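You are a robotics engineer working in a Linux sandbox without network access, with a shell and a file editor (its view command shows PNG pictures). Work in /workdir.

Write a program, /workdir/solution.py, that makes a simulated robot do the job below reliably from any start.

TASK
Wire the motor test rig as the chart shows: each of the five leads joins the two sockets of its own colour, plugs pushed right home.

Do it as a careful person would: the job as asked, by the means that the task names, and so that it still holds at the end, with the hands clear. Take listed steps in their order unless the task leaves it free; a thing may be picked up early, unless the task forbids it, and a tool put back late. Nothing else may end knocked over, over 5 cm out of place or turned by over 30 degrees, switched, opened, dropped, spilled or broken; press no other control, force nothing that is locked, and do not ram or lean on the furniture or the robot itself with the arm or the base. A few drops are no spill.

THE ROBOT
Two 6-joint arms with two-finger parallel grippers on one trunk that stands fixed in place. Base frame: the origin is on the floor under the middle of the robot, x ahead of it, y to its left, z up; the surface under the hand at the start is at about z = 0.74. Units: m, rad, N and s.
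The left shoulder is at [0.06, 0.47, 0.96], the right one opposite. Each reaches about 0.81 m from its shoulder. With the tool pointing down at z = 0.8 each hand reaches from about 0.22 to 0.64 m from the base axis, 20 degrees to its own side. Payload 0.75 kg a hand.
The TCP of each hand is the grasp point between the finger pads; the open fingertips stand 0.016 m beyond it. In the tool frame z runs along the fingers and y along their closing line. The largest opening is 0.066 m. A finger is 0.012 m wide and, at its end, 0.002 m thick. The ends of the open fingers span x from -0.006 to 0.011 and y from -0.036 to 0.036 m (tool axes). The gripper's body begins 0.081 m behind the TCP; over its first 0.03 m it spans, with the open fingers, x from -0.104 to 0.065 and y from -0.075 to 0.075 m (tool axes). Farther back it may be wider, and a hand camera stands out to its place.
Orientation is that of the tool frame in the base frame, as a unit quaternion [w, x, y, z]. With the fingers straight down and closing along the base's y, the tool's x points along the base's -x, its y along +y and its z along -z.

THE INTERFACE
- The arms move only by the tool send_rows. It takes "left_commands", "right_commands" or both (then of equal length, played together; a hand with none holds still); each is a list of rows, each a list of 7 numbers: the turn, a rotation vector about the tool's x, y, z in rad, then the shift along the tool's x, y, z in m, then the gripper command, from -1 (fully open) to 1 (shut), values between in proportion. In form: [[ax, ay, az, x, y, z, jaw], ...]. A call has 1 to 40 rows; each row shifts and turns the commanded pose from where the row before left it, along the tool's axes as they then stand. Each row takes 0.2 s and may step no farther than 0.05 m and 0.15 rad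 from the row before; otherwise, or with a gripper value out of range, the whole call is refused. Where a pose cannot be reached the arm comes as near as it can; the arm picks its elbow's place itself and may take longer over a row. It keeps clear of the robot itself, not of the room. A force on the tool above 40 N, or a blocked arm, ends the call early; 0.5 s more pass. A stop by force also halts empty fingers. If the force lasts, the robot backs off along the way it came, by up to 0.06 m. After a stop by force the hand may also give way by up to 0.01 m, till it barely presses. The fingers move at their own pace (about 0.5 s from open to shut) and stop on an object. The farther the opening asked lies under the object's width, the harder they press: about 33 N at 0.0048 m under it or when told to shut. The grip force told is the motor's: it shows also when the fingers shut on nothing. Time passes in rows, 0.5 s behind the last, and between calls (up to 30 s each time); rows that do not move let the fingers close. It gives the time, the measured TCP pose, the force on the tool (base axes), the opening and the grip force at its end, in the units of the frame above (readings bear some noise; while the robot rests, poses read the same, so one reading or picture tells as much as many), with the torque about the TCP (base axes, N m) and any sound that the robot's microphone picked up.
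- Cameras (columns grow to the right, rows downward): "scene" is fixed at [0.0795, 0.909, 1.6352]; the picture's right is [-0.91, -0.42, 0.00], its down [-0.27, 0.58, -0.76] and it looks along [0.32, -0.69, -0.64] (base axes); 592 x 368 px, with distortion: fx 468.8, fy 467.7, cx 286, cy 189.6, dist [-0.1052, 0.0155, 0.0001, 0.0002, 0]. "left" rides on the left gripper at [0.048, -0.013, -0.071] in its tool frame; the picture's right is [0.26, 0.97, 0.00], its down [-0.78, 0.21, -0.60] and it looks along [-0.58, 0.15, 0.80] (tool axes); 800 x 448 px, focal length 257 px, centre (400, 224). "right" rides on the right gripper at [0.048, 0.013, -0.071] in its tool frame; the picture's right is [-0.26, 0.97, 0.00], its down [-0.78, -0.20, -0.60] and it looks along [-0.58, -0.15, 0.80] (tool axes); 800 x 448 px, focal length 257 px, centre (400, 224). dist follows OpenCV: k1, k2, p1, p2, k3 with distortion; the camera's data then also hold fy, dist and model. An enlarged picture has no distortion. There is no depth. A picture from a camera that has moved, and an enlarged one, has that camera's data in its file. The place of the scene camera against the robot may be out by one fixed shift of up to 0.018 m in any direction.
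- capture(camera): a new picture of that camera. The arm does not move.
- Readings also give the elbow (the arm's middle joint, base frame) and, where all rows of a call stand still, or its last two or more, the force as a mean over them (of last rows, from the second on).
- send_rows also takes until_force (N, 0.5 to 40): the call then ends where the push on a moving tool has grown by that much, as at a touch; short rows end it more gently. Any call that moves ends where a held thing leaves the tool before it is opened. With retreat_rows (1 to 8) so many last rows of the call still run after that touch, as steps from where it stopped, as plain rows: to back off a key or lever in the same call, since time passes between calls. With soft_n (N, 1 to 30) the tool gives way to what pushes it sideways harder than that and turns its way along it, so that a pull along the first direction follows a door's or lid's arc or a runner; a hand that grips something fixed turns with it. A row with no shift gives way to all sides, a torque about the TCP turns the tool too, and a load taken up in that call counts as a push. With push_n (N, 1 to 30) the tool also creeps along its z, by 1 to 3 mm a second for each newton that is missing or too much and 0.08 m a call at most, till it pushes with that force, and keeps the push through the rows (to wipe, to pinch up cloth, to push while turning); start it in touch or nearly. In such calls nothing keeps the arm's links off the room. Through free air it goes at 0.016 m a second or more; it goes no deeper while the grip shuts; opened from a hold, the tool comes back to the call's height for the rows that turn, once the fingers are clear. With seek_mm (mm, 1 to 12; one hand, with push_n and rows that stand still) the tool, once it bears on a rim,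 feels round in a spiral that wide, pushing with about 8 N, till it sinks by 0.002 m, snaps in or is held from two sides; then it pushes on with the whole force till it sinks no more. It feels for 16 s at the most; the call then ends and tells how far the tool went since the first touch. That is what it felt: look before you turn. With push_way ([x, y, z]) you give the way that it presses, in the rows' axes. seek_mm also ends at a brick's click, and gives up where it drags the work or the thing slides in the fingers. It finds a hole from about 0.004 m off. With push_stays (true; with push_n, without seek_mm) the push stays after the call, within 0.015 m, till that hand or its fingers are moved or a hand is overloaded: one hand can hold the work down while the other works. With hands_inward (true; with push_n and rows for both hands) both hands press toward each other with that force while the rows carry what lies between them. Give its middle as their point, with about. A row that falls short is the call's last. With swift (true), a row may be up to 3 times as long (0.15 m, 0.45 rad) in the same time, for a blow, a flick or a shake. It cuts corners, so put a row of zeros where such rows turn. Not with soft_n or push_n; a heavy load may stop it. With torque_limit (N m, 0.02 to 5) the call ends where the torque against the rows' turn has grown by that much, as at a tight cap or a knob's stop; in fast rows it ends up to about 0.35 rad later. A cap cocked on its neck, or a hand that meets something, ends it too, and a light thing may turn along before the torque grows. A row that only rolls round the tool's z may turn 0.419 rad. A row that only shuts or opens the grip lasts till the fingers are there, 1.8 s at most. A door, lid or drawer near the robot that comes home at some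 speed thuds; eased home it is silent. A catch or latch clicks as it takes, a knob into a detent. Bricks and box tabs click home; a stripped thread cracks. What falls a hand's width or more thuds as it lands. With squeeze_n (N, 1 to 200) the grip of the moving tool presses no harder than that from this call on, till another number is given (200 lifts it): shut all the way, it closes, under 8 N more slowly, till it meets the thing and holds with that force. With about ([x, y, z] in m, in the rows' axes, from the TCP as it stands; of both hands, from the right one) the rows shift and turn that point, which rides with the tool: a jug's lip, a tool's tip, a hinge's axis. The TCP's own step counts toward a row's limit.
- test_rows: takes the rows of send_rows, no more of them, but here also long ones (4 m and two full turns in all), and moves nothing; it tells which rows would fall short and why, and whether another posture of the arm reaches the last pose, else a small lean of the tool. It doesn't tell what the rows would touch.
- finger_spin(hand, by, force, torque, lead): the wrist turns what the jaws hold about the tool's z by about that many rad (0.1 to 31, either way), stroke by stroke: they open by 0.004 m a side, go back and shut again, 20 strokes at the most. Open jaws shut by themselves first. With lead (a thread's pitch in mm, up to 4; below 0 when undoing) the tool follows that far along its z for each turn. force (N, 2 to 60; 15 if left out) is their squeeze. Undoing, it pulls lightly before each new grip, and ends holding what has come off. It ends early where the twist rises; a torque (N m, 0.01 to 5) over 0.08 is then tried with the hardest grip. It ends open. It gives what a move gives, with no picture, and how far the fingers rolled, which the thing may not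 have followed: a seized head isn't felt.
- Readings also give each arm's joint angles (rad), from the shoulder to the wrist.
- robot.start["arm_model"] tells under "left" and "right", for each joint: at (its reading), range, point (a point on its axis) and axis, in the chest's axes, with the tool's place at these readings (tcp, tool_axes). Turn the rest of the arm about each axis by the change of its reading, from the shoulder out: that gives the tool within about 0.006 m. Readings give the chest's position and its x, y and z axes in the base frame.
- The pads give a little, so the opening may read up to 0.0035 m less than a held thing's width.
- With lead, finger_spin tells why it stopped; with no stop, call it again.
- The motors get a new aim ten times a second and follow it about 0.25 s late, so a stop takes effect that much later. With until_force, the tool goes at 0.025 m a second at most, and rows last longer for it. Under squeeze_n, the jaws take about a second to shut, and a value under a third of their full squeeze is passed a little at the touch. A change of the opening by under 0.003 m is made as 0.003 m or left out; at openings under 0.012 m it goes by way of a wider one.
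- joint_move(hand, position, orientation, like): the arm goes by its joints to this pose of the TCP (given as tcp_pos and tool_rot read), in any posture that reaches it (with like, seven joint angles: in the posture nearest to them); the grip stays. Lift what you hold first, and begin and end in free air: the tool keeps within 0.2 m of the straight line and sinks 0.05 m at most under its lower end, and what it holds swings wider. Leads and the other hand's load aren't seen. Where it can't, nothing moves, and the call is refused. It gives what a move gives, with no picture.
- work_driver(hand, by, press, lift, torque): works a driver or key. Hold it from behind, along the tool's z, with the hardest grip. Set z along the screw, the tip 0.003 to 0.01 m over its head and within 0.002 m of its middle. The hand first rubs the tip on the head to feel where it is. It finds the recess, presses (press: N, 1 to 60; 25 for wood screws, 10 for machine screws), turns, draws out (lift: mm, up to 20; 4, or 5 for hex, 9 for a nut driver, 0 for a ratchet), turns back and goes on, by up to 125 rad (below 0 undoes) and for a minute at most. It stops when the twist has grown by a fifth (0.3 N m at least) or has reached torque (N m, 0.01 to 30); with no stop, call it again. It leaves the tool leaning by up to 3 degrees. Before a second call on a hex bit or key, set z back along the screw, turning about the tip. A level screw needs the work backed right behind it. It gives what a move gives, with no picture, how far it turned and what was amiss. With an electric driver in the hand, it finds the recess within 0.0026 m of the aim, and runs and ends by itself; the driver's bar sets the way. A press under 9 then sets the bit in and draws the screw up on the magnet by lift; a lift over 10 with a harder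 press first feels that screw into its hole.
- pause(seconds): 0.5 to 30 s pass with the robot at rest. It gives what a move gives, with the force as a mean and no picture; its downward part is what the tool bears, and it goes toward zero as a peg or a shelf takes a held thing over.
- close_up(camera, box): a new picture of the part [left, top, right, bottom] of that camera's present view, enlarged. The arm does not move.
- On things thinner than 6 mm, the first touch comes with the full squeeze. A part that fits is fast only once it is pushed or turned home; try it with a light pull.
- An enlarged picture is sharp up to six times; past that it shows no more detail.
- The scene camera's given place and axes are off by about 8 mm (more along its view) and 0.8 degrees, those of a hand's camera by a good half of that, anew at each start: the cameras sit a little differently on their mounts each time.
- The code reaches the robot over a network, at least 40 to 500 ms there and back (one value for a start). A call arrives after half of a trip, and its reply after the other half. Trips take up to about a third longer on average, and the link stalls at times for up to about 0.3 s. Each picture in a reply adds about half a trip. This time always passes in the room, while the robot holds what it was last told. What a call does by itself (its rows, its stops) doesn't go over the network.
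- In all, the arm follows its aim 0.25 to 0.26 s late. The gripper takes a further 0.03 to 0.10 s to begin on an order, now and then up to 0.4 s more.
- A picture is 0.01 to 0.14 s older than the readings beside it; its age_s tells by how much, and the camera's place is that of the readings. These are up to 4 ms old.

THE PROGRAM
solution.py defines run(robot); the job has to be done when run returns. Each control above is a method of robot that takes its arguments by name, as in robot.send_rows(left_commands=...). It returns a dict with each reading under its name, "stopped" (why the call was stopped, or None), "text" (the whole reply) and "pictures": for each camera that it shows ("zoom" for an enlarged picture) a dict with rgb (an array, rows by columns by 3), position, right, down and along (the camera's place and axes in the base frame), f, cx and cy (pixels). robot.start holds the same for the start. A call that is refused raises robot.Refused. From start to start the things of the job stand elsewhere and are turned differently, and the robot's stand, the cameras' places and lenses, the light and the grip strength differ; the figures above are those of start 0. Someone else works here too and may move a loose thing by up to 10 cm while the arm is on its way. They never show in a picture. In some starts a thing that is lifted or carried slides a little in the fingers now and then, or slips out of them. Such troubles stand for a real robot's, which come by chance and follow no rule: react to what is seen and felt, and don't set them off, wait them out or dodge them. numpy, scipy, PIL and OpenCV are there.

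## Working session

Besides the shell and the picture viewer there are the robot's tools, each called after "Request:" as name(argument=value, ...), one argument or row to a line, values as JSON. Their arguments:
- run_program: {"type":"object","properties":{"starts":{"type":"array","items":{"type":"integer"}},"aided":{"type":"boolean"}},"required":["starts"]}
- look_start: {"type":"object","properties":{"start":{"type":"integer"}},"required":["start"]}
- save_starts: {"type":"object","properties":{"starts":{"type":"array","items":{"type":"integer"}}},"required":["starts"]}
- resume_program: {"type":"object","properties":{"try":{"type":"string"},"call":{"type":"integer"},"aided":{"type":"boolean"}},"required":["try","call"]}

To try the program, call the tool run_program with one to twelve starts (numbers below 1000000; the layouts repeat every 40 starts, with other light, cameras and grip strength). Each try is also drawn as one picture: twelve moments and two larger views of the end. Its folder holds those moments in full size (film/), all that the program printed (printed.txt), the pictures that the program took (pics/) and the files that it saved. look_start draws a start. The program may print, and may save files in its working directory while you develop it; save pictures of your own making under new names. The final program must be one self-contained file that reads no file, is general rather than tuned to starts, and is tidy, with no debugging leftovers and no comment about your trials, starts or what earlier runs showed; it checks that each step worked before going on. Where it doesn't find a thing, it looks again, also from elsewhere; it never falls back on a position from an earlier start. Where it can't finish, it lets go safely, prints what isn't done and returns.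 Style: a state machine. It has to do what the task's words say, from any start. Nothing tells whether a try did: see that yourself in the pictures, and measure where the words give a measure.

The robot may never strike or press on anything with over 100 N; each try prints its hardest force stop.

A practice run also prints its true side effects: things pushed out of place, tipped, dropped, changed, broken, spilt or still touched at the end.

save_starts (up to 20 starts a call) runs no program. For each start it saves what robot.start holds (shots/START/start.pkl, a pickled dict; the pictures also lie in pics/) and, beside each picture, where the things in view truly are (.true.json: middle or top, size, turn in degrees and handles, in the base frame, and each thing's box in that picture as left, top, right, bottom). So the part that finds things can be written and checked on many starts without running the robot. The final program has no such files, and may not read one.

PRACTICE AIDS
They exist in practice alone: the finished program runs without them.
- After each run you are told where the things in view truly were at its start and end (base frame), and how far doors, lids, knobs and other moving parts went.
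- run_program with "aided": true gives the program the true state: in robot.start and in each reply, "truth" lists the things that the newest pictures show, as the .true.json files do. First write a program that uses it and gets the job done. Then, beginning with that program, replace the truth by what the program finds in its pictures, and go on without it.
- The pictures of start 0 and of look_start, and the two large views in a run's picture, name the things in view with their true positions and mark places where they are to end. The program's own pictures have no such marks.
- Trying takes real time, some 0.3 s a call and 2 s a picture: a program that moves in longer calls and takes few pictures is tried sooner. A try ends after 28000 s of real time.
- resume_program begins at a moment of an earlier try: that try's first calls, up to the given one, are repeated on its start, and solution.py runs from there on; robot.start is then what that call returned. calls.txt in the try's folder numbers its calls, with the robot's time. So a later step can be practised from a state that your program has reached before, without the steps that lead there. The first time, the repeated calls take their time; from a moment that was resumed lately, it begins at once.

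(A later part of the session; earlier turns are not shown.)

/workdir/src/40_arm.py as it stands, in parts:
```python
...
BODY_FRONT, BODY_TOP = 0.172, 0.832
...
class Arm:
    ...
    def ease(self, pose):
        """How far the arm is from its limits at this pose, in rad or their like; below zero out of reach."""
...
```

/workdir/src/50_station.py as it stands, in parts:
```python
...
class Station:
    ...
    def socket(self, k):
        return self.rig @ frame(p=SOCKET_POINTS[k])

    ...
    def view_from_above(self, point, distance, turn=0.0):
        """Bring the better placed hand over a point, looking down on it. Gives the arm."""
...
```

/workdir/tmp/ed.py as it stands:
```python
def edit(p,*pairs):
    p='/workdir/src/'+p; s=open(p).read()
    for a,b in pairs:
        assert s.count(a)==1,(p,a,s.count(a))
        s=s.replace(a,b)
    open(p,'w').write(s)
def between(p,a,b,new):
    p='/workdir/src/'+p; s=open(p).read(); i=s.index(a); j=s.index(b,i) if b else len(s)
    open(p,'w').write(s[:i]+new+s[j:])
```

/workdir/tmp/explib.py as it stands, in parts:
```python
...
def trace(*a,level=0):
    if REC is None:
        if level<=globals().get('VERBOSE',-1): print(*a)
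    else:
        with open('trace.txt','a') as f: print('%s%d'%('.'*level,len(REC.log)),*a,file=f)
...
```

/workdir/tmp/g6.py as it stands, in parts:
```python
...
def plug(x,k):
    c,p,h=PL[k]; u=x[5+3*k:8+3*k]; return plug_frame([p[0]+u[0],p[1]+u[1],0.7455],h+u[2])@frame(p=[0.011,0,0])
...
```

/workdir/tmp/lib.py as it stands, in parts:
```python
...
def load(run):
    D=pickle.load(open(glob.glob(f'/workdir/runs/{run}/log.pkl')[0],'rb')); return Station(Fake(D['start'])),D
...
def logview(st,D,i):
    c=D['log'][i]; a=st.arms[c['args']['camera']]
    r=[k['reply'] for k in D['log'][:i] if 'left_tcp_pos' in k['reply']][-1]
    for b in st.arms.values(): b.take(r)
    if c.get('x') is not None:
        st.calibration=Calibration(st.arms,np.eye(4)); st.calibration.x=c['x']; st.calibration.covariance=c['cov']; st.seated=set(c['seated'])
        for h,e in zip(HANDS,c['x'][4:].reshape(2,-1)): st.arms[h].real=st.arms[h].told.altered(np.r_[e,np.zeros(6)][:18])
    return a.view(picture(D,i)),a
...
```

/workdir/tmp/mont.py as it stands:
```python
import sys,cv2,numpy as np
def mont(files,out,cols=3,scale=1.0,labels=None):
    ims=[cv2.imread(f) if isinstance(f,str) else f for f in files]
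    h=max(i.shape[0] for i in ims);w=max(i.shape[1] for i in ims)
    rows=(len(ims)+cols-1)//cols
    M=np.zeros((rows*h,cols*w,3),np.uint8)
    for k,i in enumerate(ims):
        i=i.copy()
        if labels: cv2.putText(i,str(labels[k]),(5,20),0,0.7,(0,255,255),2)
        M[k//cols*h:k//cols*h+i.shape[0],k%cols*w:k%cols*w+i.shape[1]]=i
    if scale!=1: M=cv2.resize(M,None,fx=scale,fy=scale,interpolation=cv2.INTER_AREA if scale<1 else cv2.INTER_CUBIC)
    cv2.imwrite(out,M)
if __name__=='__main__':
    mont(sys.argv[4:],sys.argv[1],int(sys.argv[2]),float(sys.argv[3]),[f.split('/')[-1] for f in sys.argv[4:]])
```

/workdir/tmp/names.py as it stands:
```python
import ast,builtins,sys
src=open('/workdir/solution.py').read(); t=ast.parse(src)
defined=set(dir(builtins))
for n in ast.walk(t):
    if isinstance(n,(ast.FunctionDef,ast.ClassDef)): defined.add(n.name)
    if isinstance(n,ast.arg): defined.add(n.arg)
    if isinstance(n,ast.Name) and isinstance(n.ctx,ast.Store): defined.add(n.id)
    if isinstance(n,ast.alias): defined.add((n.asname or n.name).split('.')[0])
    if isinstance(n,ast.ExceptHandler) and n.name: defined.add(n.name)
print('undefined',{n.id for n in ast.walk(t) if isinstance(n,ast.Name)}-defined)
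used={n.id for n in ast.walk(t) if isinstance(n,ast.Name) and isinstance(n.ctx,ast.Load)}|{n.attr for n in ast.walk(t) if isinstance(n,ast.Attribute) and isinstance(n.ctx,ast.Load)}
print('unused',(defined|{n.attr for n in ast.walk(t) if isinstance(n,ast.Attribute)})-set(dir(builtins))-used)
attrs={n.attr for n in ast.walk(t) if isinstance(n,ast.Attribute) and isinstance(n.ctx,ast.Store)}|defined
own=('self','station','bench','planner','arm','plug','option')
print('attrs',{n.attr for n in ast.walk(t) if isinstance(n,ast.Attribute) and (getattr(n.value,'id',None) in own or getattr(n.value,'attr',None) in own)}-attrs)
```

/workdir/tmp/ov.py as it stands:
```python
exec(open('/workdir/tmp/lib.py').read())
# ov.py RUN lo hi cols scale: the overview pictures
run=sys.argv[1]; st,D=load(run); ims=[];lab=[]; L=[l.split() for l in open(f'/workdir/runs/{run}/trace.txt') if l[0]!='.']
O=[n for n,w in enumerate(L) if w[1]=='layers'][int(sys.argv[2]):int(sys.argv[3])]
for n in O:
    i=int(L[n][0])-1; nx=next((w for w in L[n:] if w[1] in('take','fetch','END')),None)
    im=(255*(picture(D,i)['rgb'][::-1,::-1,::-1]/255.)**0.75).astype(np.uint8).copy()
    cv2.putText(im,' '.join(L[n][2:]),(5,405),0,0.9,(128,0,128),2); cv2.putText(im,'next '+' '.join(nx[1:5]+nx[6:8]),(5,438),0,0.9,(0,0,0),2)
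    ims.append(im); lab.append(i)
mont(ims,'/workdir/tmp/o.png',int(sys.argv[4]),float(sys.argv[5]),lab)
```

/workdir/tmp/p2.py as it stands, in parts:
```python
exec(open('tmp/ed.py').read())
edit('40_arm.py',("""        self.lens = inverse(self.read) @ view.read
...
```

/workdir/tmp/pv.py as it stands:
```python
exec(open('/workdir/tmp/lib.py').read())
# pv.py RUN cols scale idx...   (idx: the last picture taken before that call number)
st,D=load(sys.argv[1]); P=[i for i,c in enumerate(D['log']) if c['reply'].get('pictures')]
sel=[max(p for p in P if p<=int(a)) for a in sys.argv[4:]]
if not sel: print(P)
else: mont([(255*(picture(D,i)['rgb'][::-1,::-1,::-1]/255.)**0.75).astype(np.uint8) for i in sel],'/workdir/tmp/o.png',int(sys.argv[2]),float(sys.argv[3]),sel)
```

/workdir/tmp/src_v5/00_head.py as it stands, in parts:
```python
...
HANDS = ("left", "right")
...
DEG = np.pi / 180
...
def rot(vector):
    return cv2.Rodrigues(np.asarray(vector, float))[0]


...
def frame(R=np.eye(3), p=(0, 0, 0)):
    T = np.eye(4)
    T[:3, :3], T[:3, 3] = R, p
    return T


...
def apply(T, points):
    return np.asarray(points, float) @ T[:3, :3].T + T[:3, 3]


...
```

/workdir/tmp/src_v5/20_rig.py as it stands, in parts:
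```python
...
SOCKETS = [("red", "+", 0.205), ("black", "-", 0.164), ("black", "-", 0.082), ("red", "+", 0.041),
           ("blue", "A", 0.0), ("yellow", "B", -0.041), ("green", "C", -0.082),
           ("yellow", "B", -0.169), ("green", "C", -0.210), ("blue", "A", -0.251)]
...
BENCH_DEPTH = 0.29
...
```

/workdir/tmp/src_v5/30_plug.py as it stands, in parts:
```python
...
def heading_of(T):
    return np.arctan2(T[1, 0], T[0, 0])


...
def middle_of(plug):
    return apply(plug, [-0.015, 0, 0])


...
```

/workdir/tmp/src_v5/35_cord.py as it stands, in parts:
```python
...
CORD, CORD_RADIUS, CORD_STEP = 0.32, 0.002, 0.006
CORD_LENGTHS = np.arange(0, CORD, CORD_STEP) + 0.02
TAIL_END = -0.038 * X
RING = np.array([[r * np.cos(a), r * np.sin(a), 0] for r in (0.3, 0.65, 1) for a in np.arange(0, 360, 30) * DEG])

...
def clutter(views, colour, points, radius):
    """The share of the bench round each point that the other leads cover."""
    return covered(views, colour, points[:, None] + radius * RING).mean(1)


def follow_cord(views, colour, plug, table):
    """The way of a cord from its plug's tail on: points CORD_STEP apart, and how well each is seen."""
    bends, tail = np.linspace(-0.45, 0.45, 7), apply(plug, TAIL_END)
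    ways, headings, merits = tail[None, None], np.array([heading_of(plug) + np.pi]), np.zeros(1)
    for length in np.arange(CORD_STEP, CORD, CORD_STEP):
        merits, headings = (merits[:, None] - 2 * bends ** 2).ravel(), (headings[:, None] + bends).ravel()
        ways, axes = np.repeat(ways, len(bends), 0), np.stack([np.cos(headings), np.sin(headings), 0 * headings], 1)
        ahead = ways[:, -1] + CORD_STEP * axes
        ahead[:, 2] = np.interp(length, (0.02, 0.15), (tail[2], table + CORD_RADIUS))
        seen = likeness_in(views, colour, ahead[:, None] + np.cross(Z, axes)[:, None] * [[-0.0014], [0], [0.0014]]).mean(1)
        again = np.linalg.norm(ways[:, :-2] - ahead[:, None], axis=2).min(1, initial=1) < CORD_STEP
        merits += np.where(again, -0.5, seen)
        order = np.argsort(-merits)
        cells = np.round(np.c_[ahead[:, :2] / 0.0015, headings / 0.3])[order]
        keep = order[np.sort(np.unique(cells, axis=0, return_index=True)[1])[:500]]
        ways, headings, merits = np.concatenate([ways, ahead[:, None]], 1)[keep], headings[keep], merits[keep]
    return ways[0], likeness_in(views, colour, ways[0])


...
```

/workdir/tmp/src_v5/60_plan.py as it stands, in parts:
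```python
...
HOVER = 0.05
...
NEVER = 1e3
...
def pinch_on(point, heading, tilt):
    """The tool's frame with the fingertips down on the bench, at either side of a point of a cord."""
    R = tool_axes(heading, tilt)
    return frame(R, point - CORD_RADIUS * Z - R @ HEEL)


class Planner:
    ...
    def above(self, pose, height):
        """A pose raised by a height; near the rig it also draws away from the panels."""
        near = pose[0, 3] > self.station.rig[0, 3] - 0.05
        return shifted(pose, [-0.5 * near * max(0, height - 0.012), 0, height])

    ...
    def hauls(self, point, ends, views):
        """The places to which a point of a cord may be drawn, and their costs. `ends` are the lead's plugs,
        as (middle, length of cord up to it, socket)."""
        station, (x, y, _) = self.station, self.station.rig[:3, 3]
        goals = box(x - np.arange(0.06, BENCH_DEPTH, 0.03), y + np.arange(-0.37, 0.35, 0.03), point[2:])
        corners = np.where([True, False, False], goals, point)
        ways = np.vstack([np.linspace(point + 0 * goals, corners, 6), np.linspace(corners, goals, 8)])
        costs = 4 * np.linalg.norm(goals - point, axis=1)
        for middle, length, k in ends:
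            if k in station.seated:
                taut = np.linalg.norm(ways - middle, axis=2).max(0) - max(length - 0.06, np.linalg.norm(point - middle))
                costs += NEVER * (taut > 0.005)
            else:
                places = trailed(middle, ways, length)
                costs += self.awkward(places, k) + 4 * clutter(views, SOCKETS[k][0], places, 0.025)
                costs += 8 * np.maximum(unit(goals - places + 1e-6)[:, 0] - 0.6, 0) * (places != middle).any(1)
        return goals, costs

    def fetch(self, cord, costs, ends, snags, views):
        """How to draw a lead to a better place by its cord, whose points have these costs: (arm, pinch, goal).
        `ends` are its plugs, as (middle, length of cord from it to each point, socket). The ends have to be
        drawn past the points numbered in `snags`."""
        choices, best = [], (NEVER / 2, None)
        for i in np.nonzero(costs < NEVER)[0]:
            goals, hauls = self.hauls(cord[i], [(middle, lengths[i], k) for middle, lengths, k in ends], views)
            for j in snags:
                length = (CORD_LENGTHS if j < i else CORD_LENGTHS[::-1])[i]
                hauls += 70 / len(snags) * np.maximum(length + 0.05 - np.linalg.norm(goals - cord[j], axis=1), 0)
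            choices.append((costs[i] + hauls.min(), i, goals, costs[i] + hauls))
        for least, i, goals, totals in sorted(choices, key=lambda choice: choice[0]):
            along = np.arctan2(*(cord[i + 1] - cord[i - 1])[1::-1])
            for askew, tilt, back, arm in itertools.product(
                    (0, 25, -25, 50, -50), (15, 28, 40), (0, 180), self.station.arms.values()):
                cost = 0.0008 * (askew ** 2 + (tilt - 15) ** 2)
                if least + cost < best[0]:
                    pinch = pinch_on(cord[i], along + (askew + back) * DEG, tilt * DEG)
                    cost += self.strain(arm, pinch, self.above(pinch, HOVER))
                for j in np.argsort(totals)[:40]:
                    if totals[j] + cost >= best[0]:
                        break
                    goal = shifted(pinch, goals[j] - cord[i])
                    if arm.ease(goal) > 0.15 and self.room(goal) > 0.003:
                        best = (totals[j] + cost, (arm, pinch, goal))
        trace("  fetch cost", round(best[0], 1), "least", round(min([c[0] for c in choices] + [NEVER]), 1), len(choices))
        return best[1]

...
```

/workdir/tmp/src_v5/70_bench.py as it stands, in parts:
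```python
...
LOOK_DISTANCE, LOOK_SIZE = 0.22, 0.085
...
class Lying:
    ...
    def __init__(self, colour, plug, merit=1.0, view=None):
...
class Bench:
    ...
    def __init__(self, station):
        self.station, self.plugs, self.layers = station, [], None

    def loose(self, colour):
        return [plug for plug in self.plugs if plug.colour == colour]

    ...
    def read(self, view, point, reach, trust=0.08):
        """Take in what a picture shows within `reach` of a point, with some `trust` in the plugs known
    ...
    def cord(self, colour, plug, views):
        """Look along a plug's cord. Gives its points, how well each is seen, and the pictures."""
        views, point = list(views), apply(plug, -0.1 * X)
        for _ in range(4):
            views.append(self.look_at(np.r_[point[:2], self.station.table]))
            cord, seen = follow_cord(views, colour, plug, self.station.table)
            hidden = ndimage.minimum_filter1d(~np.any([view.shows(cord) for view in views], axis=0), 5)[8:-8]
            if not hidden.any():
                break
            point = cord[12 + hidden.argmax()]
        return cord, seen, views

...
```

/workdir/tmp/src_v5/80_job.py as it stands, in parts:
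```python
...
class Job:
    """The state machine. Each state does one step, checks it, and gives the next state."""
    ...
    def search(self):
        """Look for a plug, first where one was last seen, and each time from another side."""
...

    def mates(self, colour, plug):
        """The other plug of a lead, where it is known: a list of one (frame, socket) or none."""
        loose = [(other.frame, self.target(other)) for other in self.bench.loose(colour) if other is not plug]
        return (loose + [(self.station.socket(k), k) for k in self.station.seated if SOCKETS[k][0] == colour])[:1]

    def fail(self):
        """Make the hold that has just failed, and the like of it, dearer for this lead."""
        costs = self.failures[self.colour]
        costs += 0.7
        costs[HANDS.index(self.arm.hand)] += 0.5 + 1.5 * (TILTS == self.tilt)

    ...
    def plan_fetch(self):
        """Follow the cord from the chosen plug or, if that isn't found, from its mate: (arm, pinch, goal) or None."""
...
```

View /workdir/tmp/o.png

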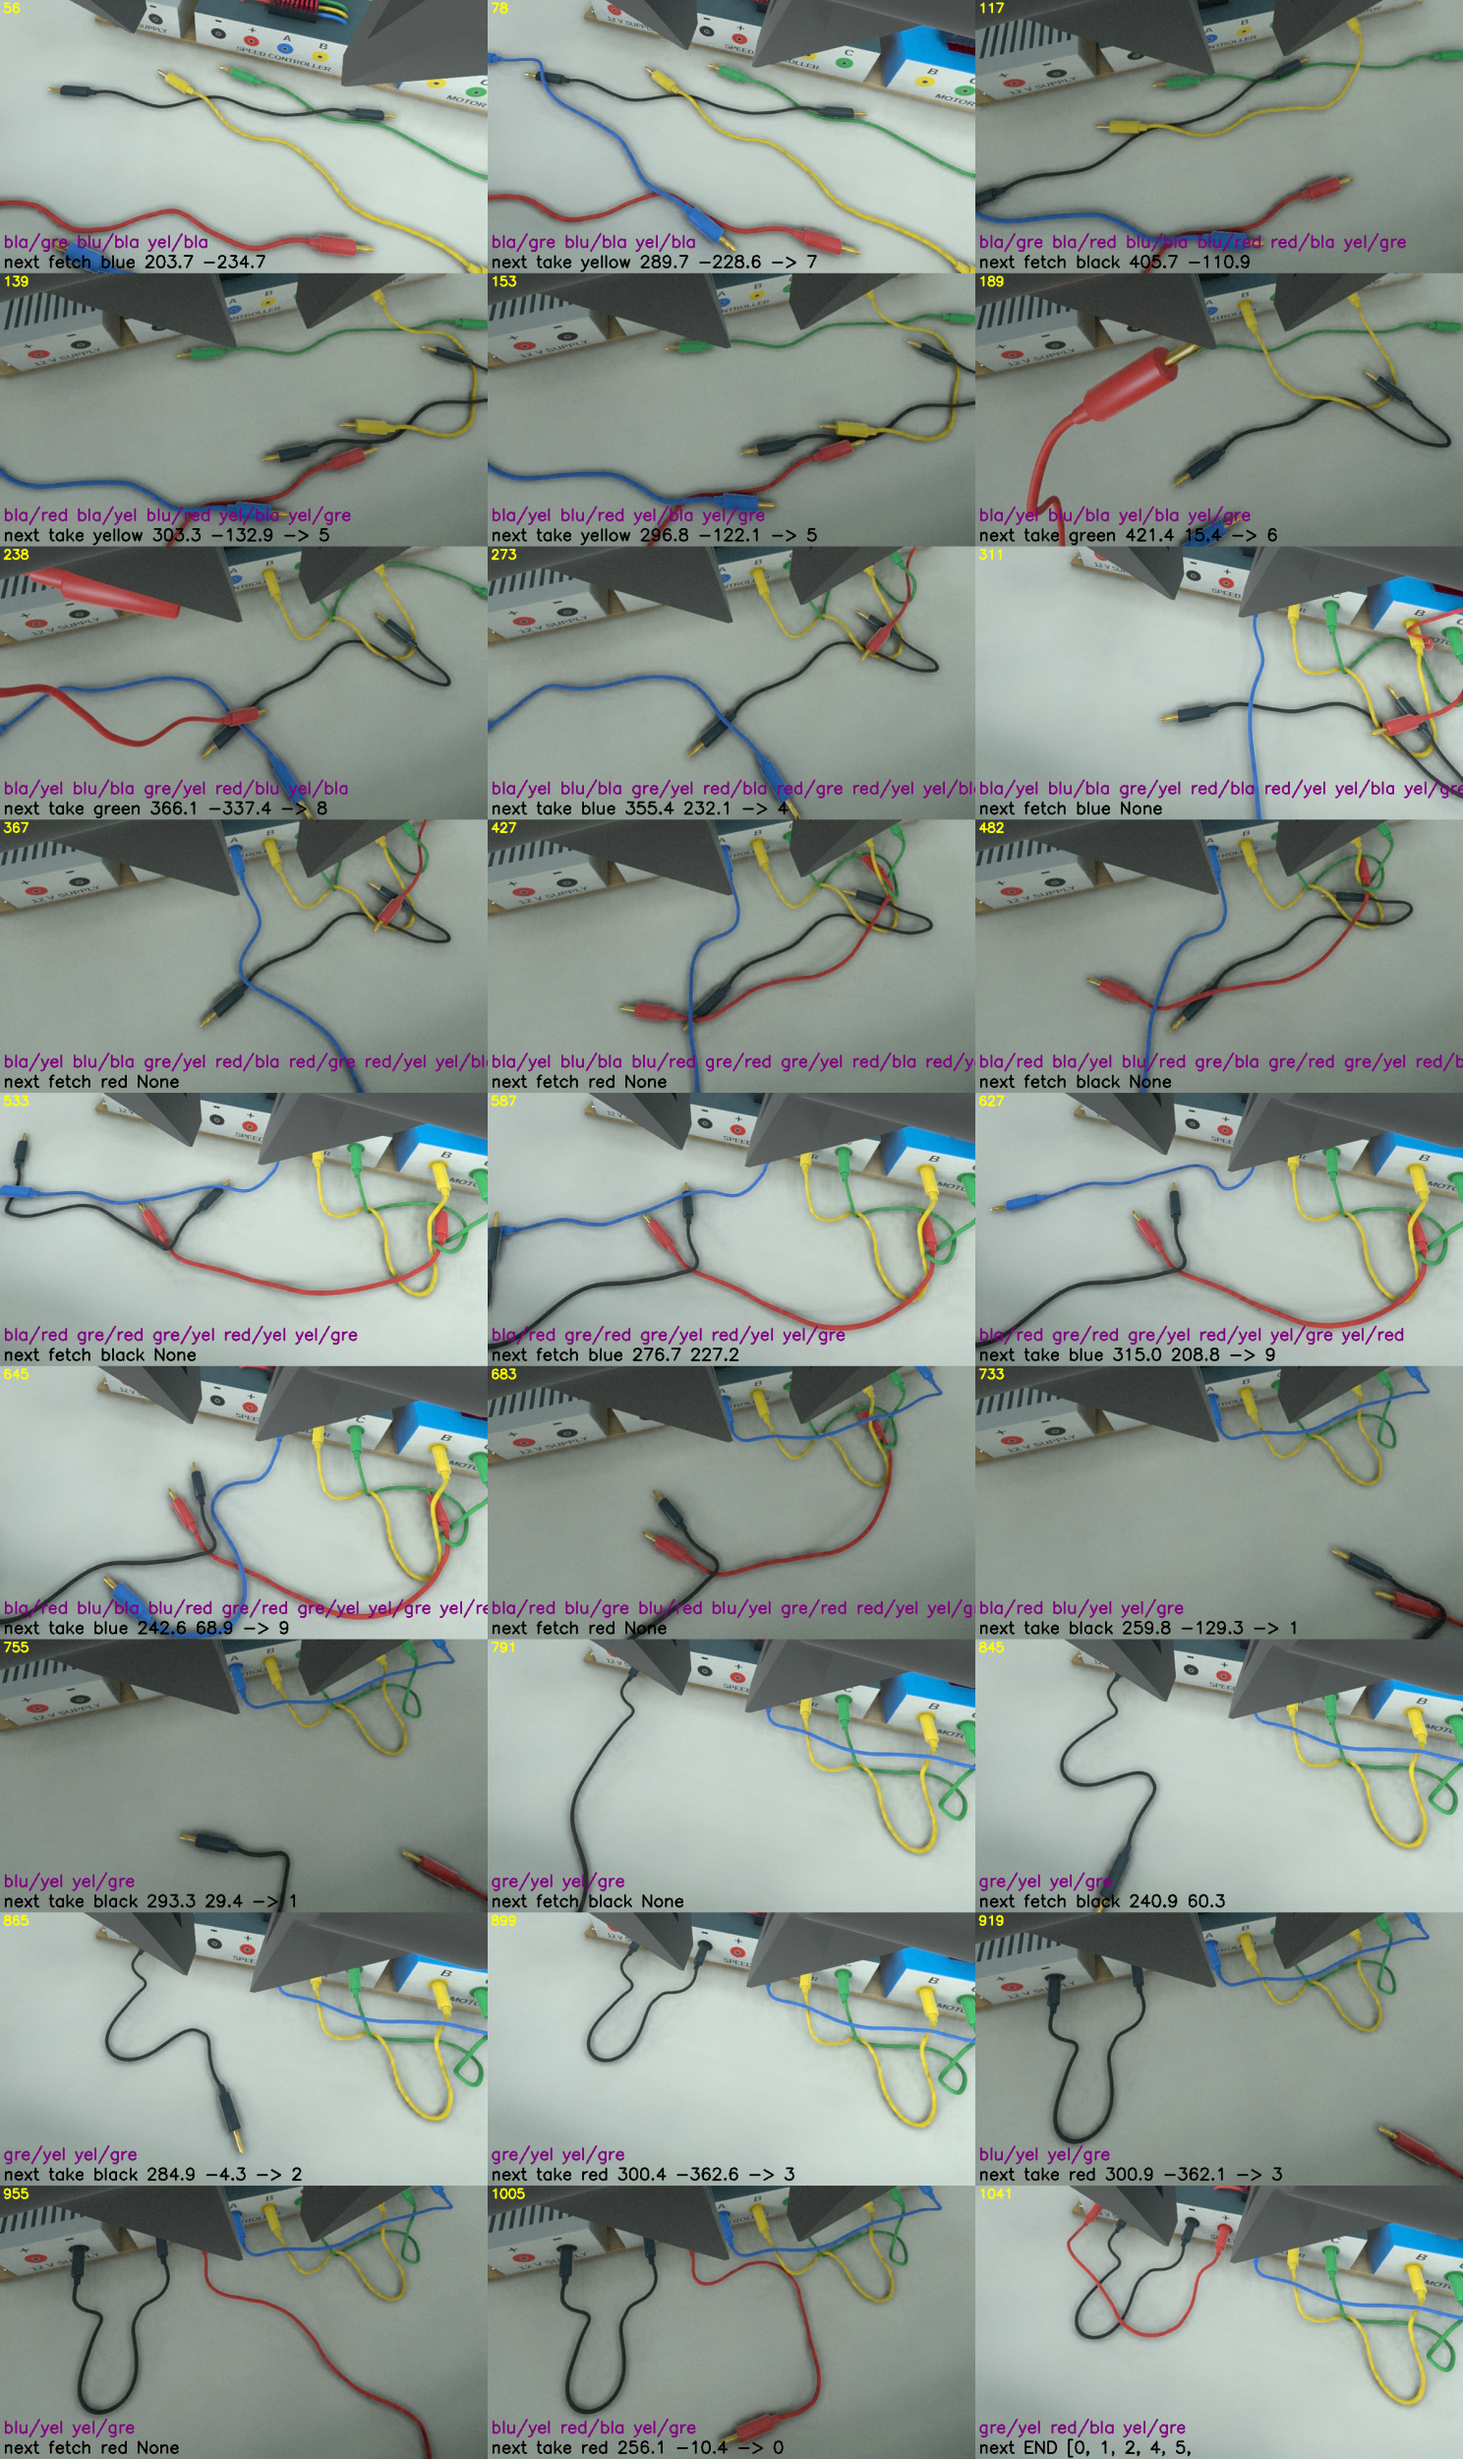

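```bash
cd /workdir && awk '{n=$1; sub(/^\./,"",n); if (n+0>=1695 && n+0<=1770) print}' runs/021_start66/trace.txt | grep -v "^\.[0-9]* *sight" | cut -c1-170 | head -50; python3 tmp/ov.py 021_start66 -9 -3 3 0.62
```

```text
.1697 LET_GO
.1699 CHOOSE
.1701   saw blue 335.5 -296.9 -34 0.66
1701 layers bla/red
.1703   saw yellow 443.4 -328.4 91 0.61
.1703   saw blue 338.7 -299.3 -35 1.07
.1703 CHOOSE
.1703 FETCH
1703 fetch blue 338.7 -299.3
.1705   saw yellow 443.8 -328.5 92 0.58
.1705   saw blue 339.1 -299.3 -35 1.07
.1707   saw blue 338.9 -299.4 -36 0.8
.1709   saw blue 209.8 -39.1 72 0.41
.1709   snags [0]
1709   fetch cost 2.8 least 2.0 24
1717   pinch right 208.6 -180.6 heading 161 tilt 28 off -0.4 -1.8 -3.6 w 0.0016 to 205.8 17.8
1719   drawn w 0.0016
.1719 LET_GO
.1721 CHOOSE
1723 layers bla/red
.1723 SEARCH
1723 search blue
.1725   saw blue 197.8 -68.3 3 0.79
.1729   saw blue 197.9 -68.2 3 0.92
.1747   saw yellow 444.3 -328.6 -89 0.85
.1753   saw yellow 444.2 -328.4 -89 0.99
.1760 FETCH
1760 fetch blue None
.1762   saw blue 203.4 -72.8 -6 0.06
.1766   snags [0]
1766   fetch cost 500.0 least 1000.0 0
.1766 CHOOSE
.1766 SEARCH
1766 search blue
.1768   saw blue 196.0 -66.7 2 0.76
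```

View /workdir/tmp/o.png

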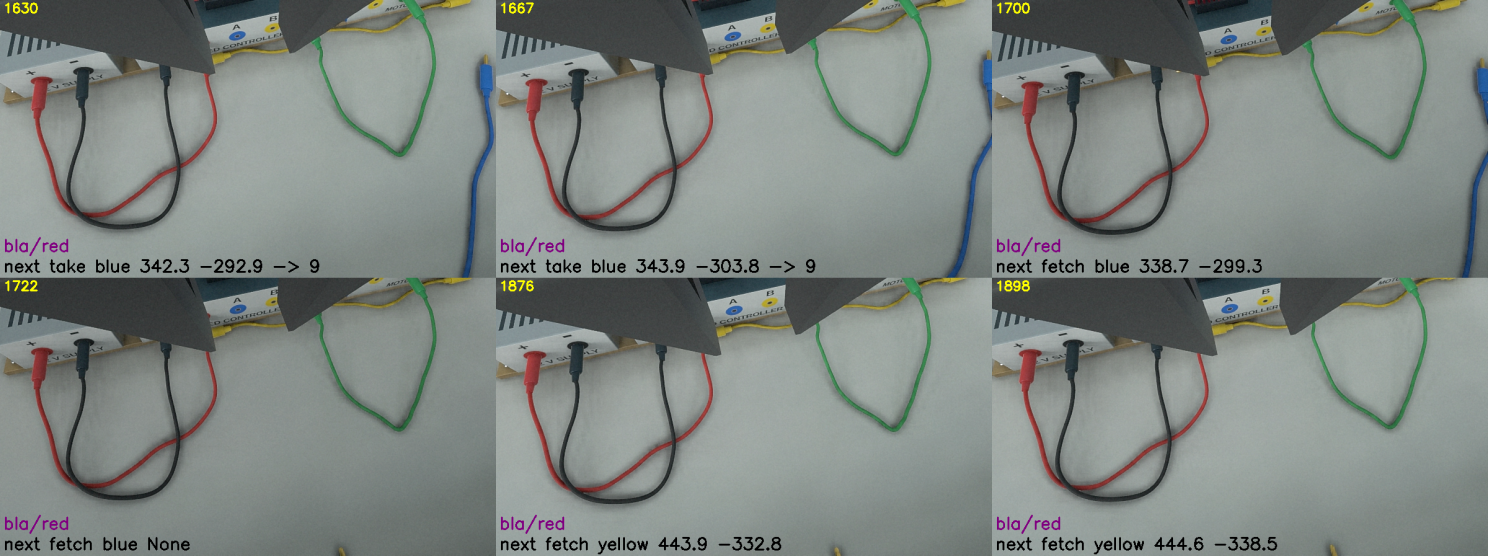

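```bash
cd /workdir && python3 tmp/pv.py 021_start66 3 0.62 1708 1724 1728 1761 1763 1765; python3 - <<'EOF'
exec(open('/workdir/tmp/lib.py').read())
st,D=load('021_start66')
for i in (1702,1708,1724,1728,1761,1763,1765):
    print(i,[(t['name'],np.round(t['centre'],3).tolist()) for t in D['log'][i]['reply'].get('truth') or [] if 'blue' in t['name']])
EOF
tail -5 runs/021_start66/printed.txt
```

```text
1702 [('blue lead', [0.231, -0.183, 0.743]), ('blue plug', [0.212, -0.03, 0.745]), ('blue plug', [0.339, -0.304, 0.745])]
1708 [('blue lead', [0.231, -0.183, 0.743]), ('blue plug', [0.212, -0.03, 0.745]), ('blue plug', [0.339, -0.304, 0.745])]
1724 [('blue lead', [0.127, -0.077, 0.626]), ('blue plug', [0.121, -0.083, 0.458]), ('blue plug', [0.199, -0.069, 0.745])]
1728 [('blue lead', [0.127, -0.077, 0.626]), ('blue plug', [0.121, -0.083, 0.458]), ('blue plug', [0.199, -0.069, 0.745])]
1761 [('blue lead', [0.127, -0.077, 0.626]), ('blue plug', [0.121, -0.083, 0.458]), ('blue plug', [0.199, -0.069, 0.745])]
1763 [('blue lead', [0.127, -0.077, 0.626]), ('blue plug', [0.121, -0.083, 0.458]), ('blue plug', [0.199, -0.069, 0.745])]
1765 [('blue lead', [0.127, -0.077, 0.626]), ('blue plug', [0.121, -0.083, 0.458]), ('blue plug', [0.199, -0.069, 0.745])]
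not done: socket 5 from the left (blue, A) has no plug
not done: socket 6 from the left (yellow, B) has no plug
not done: socket 8 from the left (yellow, B) has no plug
not done: socket 10 from the left (blue, A) has no plug
seated 6 picks 60 troubles 4 real 3156 cpu 135
```

View /workdir/tmp/o.png

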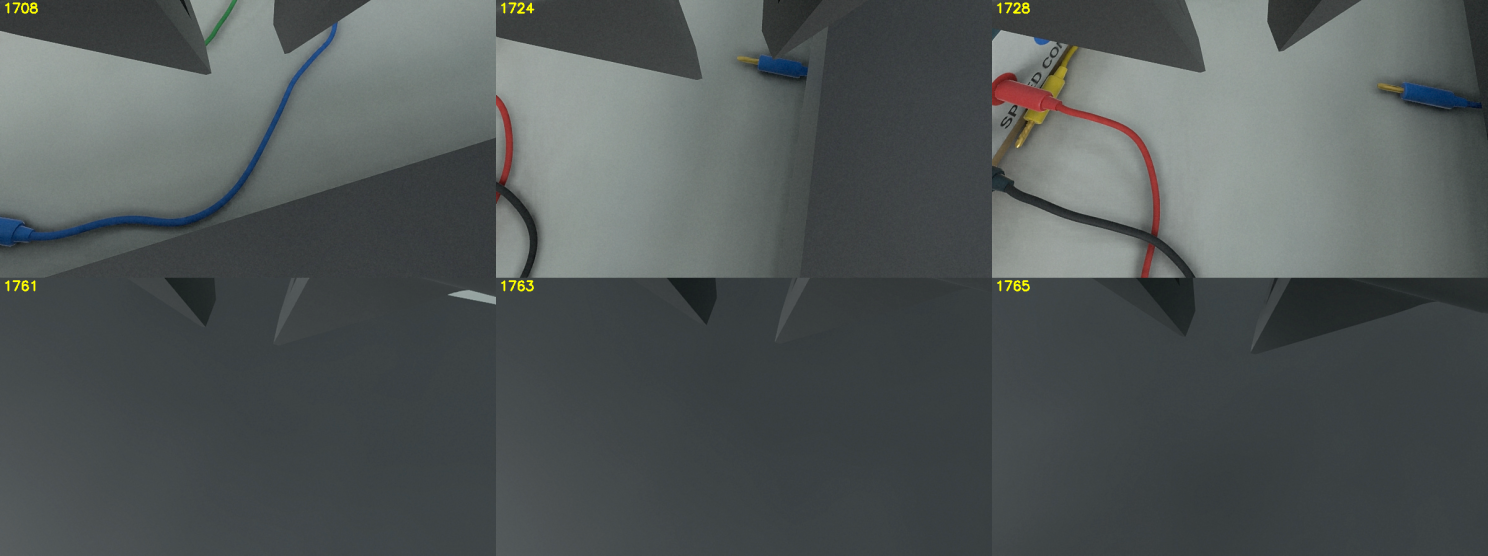

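```bash
cd /workdir && python3 - <<'EOF'
import glob,re,collections
C=collections.Counter()
for f in sorted(glob.glob('runs/02[01]*/trace.txt')):
    L=open(f).read().split('\n')
    rig=float([l for l in L if ' survey ' in l][-1].split('[')[1].split()[1])
    for l in L:
        m=re.search(r'pinch \w+ ([-\d.]+) ([-\d.]+) .* to ([-\d.]+) ([-\d.]+)',l)
        if m and '66' not in f: C[(round(rig*20)/20,round((rig-float(m[3])/1000)/0.03)*3)]+=1
print(sorted(C.items()))
EOF
cat > tmp/p3.py <<'EOF'
exec(open('tmp/ed.py').read())
edit('35_cord.py',("""CORD_LENGTHS = np.arange(0, CORD, CORD_STEP) + 0.02
TAIL_END = -0.038 * X
""","""CORD_LENGTHS = np.arange(0, CORD + 0.048, CORD_STEP)
ON_PLUG = -np.outer(0.014 + CORD_LENGTHS[:5], X)
"""),('''    """The way of a cord from its plug's tail on: points CORD_STEP apart, and how well each is seen."""
    bends, tail = np.linspace(-0.45, 0.45, 7), apply(plug, TAIL_END)
    ways, headings, merits = tail[None, None], np.array([heading_of(plug) + np.pi]), np.zeros(1)
    for length in np.arange(CORD_STEP, CORD, CORD_STEP):
''','''    """The way of a lead from this plug's middle to the other's: points at CORD_LENGTHS, and how well each is seen."""
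    bends = np.linspace(-0.45, 0.45, 7)
    ways, headings, merits = apply(plug, ON_PLUG)[None], np.array([heading_of(plug) + np.pi]), np.zeros(1)
    for length in CORD_LENGTHS[len(ON_PLUG):]:
'''),("np.interp(length, (0.02, 0.15), (tail[2], table + CORD_RADIUS))","np.interp(length, (0.045, 0.175), (plug[2, 3], table + CORD_RADIUS))"))
edit('70_bench.py',("[8:-8]","[12:-12]"),("cord[12 + hidden.argmax()]","cord[16 + hidden.argmax()]"))
edit('60_plan.py',("""        costs = 4 * np.linalg.norm(goals - point, axis=1)
""","""        costs = 4 * np.linalg.norm(goals - point, axis=1) + 35 * np.maximum(x - BENCH_DEPTH + 0.11 - goals[:, 0], 0)
"""))
between('80_job.py','    def mates(self','    def fail(self','''    def mate(self, colour, plug):
        """The frame of a lead's other plug, or None if it isn't known."""
        frames = [other.frame for other in self.bench.loose(colour) if other is not plug]
        frames += [self.station.socket(k) for k in self.station.seated if SOCKETS[k][0] == colour]
        return frames[0] if frames else None

''')
EOF
cat tmp/ed.py
```

```text
[((0.45, 6), 4), ((0.45, 9), 10), ((0.45, 12), 9), ((0.45, 15), 8), ((0.45, 18), 13), ((0.45, 24), 1), ((0.5, 9), 1), ((0.5, 12), 9), ((0.5, 15), 5), ((0.5, 18), 6), ((0.5, 21), 6), ((0.5, 24), 3), ((0.5, 27), 1), ((0.55, 6), 3), ((0.55, 9), 2), ((0.55, 12), 6), ((0.55, 15), 8), ((0.55, 18), 18), ((0.55, 21), 7), ((0.55, 24), 6), ((0.55, 27), 4)]
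def edit(p,*pairs):
    p='/workdir/src/'+p; s=open(p).read()
    for a,b in pairs:
        assert s.count(a)==1,(p,a,s.count(a))
        s=s.replace(a,b)
    open(p,'w').write(s)
def between(p,a,b,new):
    p='/workdir/src/'+p; s=open(p).read(); i=s.index(a); j=s.index(b,i) if b else len(s)
    open(p,'w').write(s[:i]+new+s[j:])
```

```bash
cd /workdir && python3 - <<'EOF'
s=open('tmp/p3.py').read(); s=s[:s.index("between('80_job.py'")]
s+='''
edit('80_job.py',("""        lengths = CORD_LENGTHS
        ends = [(self.plug.middle if self.plug else cord[0], lengths, self.k)]
        ends += [(middle_of(mate), lengths[::-1], k) for mate, k in mates]
""","""        lengths, partner = CORD_LENGTHS, next(k for k, socket in enumerate(SOCKETS) if socket[0] == colour and k != self.k)
        ends = [(cord[0], lengths, self.k), (middle_of(mates[0][0]) if mates else cord[-1], lengths[::-1], partner)]
"""),("""        usable &= (np.arange(len(cord)) % 2 == self.efforts[colour] % 2) & (np.minimum(lengths, lengths[::-1]) > 0.035)
        usable &= cord[:, 0] > station.rig[0, 3] - BENCH_DEPTH + 0.012
        costs = np.where(usable, 8 * lengths + 25 * clutter(views, colour, cord, 0.016), NEVER)
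""","""        usable &= (np.arange(len(cord)) % 2 == self.efforts[colour] % 2) & (cord[:, 0] > station.rig[0, 3] - BENCH_DEPTH + 0.012)
        on_plug = np.minimum(lengths, lengths[::-1]) < 0.038
        costs = np.where(usable, 8 * lengths + 6 * on_plug + 25 * clutter(views, colour, cord, 0.016), NEVER)
"""))
edit('70_bench.py',("""        arm = self.station.view_from_above(point, LOOK_DISTANCE * scale, turn)
""","""        point = point + max(0.0, BODY_FRONT + 0.035 - point[0]) * X
        arm = self.station.view_from_above(point, LOOK_DISTANCE * scale, turn)
"""))
'''
open('tmp/p3.py','w').write(s)
EOF
python3 tmp/p3.py && cat > tmp/f1.py <<'EOF'
exec(open('/workdir/tmp/lib.py').read())
VERBOSE=1
st,D=load('021_start66')
job=Job.__new__(Job); 
class R: start=D['start']; Refused=KeyError
job.__init__(R); st=job.station
for h in HANDS: st.arms[h].camera=st.arms[h].camera
V=[]
for i in (1724,1728):
    v,a=logview(st,D,i); V.append(v)
st.seated=list(st.seated)
it=itertools.cycle(V)
def look_at(point,turn=0.0,scale=1.0):
    print('look',point); return job.bench.read(next(it),np.array([0.207,-0.068,0.74]),0.17)
job.bench.look_at=look_at
look_at(0)
job.colour='blue'
for e in (0,1):
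  job.efforts['blue']=e; job.plug=None
  p=job.plan_fetch()
  if p: print(p[0].hand,p[1][:3,3],round(heading_of(p[1] @ frame(rot(Y * np.pi))) / DEG),round(np.arccos(-p[1][2, 2]) / DEG),p[2][:3,3])
EOF
python3 tmp/f1.py
```

```text
look 0
  saw blue 194.2 -70.3 3 0.75
look [ 0.1093 -0.0745  0.7403]
  saw blue 196.1 -70.0 3 0.93
look [ 0.0993 -0.0749  0.7403]
  saw blue 194.2 -70.4 3 0.82
look [ 0.0214 -0.0787  0.7403]
  saw blue 196.1 -70.0 3 0.92
look [ 0.0214 -0.0787  0.7403]
  saw blue 194.2 -70.4 3 0.82
  snags [0]
  fetch cost 500.0 least 33.4 2
look [ 0.1112 -0.0748  0.7403]
  saw blue 196.0 -70.0 3 0.93
look [ 0.1014 -0.0646  0.7403]
  saw blue 194.2 -70.4 3 0.82
look [ 0.0238 -0.0573  0.7403]
  saw blue 196.0 -70.0 3 0.93
look [ 0.0238 -0.0573  0.7403]
  saw blue 194.2 -70.4 3 0.82
  snags [0]
  fetch cost 500.0 least 32.6 2
```

```bash
cd /workdir && cat >> tmp/f1.py <<'EOF'
for x in (0.19,0.2,0.21,0.22):
  for arm in st.arms.values():
    print(x,arm.hand,[(h,t,round(min(arm.ease(p),arm.ease(job.planner.above(p,HOVER))),2)) for h in (0,25,-25,155,180,205) for t in (0,15,28,40) for p in [pinch_on(np.array([x,-0.07,0.745]),h*DEG,t*DEG)] if min(arm.ease(p),arm.ease(job.planner.above(p,HOVER)))>0.0])
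EOF
python3 tmp/f1.py | tail -8
```

```text
0.19 left [(180, 28, np.float64(0.08))]
0.19 right [(180, 15, np.float64(0.15)), (180, 28, np.float64(0.31)), (180, 40, np.float64(0.38))]
0.2 left [(0, 0, np.float64(0.03)), (180, 15, np.float64(0.18)), (180, 28, np.float64(0.05)), (205, 28, np.float64(0.04)), (205, 40, np.float64(0.12))]
0.2 right [(155, 28, np.float64(0.22)), (155, 40, np.float64(0.29)), (180, 15, np.float64(0.45)), (180, 28, np.float64(0.49)), (180, 40, np.float64(0.38)), (205, 28, np.float64(0.22)), (205, 40, np.float64(0.26))]
0.21 left [(0, 0, np.float64(0.22)), (180, 15, np.float64(0.16)), (180, 28, np.float64(0.03)), (205, 28, np.float64(0.23)), (205, 40, np.float64(0.17))]
0.21 right [(0, 0, np.float64(0.25)), (155, 15, np.float64(0.12)), (155, 28, np.float64(0.52)), (155, 40, np.float64(0.5)), (180, 0, np.float64(0.03)), (180, 15, np.float64(0.58)), (180, 28, np.float64(0.48)), (180, 40, np.float64(0.37)), (205, 15, np.float64(0.09)), (205, 28, np.float64(0.38)), (205, 40, np.float64(0.25))]
0.22 left [(0, 0, np.float64(0.21)), (155, 15, np.float64(0.03)), (180, 0, np.float64(0.2)), (180, 15, np.float64(0.14)), (205, 15, np.float64(0.24)), (205, 28, np.float64(0.21)), (205, 40, np.float64(0.15))]
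0.22 right [(0, 0, np.float64(0.53)), (155, 15, np.float64(0.42)), (155, 28, np.float64(0.56)), (155, 40, np.float64(0.48)), (180, 0, np.float64(0.33)), (180, 15, np.float64(0.57)), (180, 28, np.float64(0.47)), (180, 40, np.float64(0.35)), (205, 15, np.float64(0.39)), (205, 28, np.float64(0.37)), (205, 40, np.float64(0.23))]
```

```bash
cd /workdir && sed -i 's/for j in np.argsort(totals)\[:40\]:/for j in np.argsort(totals):/' src/60_plan.py && time python3 tmp/f1.py | grep -A1 "fetch cost"; python3 tmp/names.py; cat tmp/build.sh; cat tmp/dev.py
```

```text
  fetch cost 45.5 least 33.4 2
right [ 0.1883 -0.0706  0.7601] -177 28 [ 0.2958 -0.2825  0.7601]
--
  fetch cost 44.5 least 32.6 2
right [ 0.1842 -0.0707  0.7601] -177 28 [ 0.2958 -0.2825  0.7601]
undefined set()
unused {'__getattr__', 'reading_pose', 'true_plugs', '__init__', 'peek'}
attrs {'cramped'}
#!/bin/bash
# usage: build.sh [experiment.py]
cd /workdir
if [ -n "$1" ]; then cat $(ls src/[0-8]*.py) tmp/explib.py $1 > solution.py; else cat src/*.py > solution.py; fi
python3 -c "import ast;ast.parse(open('/workdir/solution.py').read())" && wc -l solution.py
def run(robot):
    global REC
    cv2.setNumThreads(1); t=time.time()
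    REC=Rec(robot); job=Job(REC); REC.st=job.station
    try: job.run()
    finally:
        REC.save(); print('seated',len(job.station.seated),'picks',job.picks,'troubles',job.troubles,'real %.0f cpu %.0f'%(time.time()-t,time.process_time()))
real	0m6.005s
user	0m6.011s
sys	0m0.322s
```

```bash
cd /workdir && tmp/build.sh tmp/dev.py
```

```text
2007 solution.py
```

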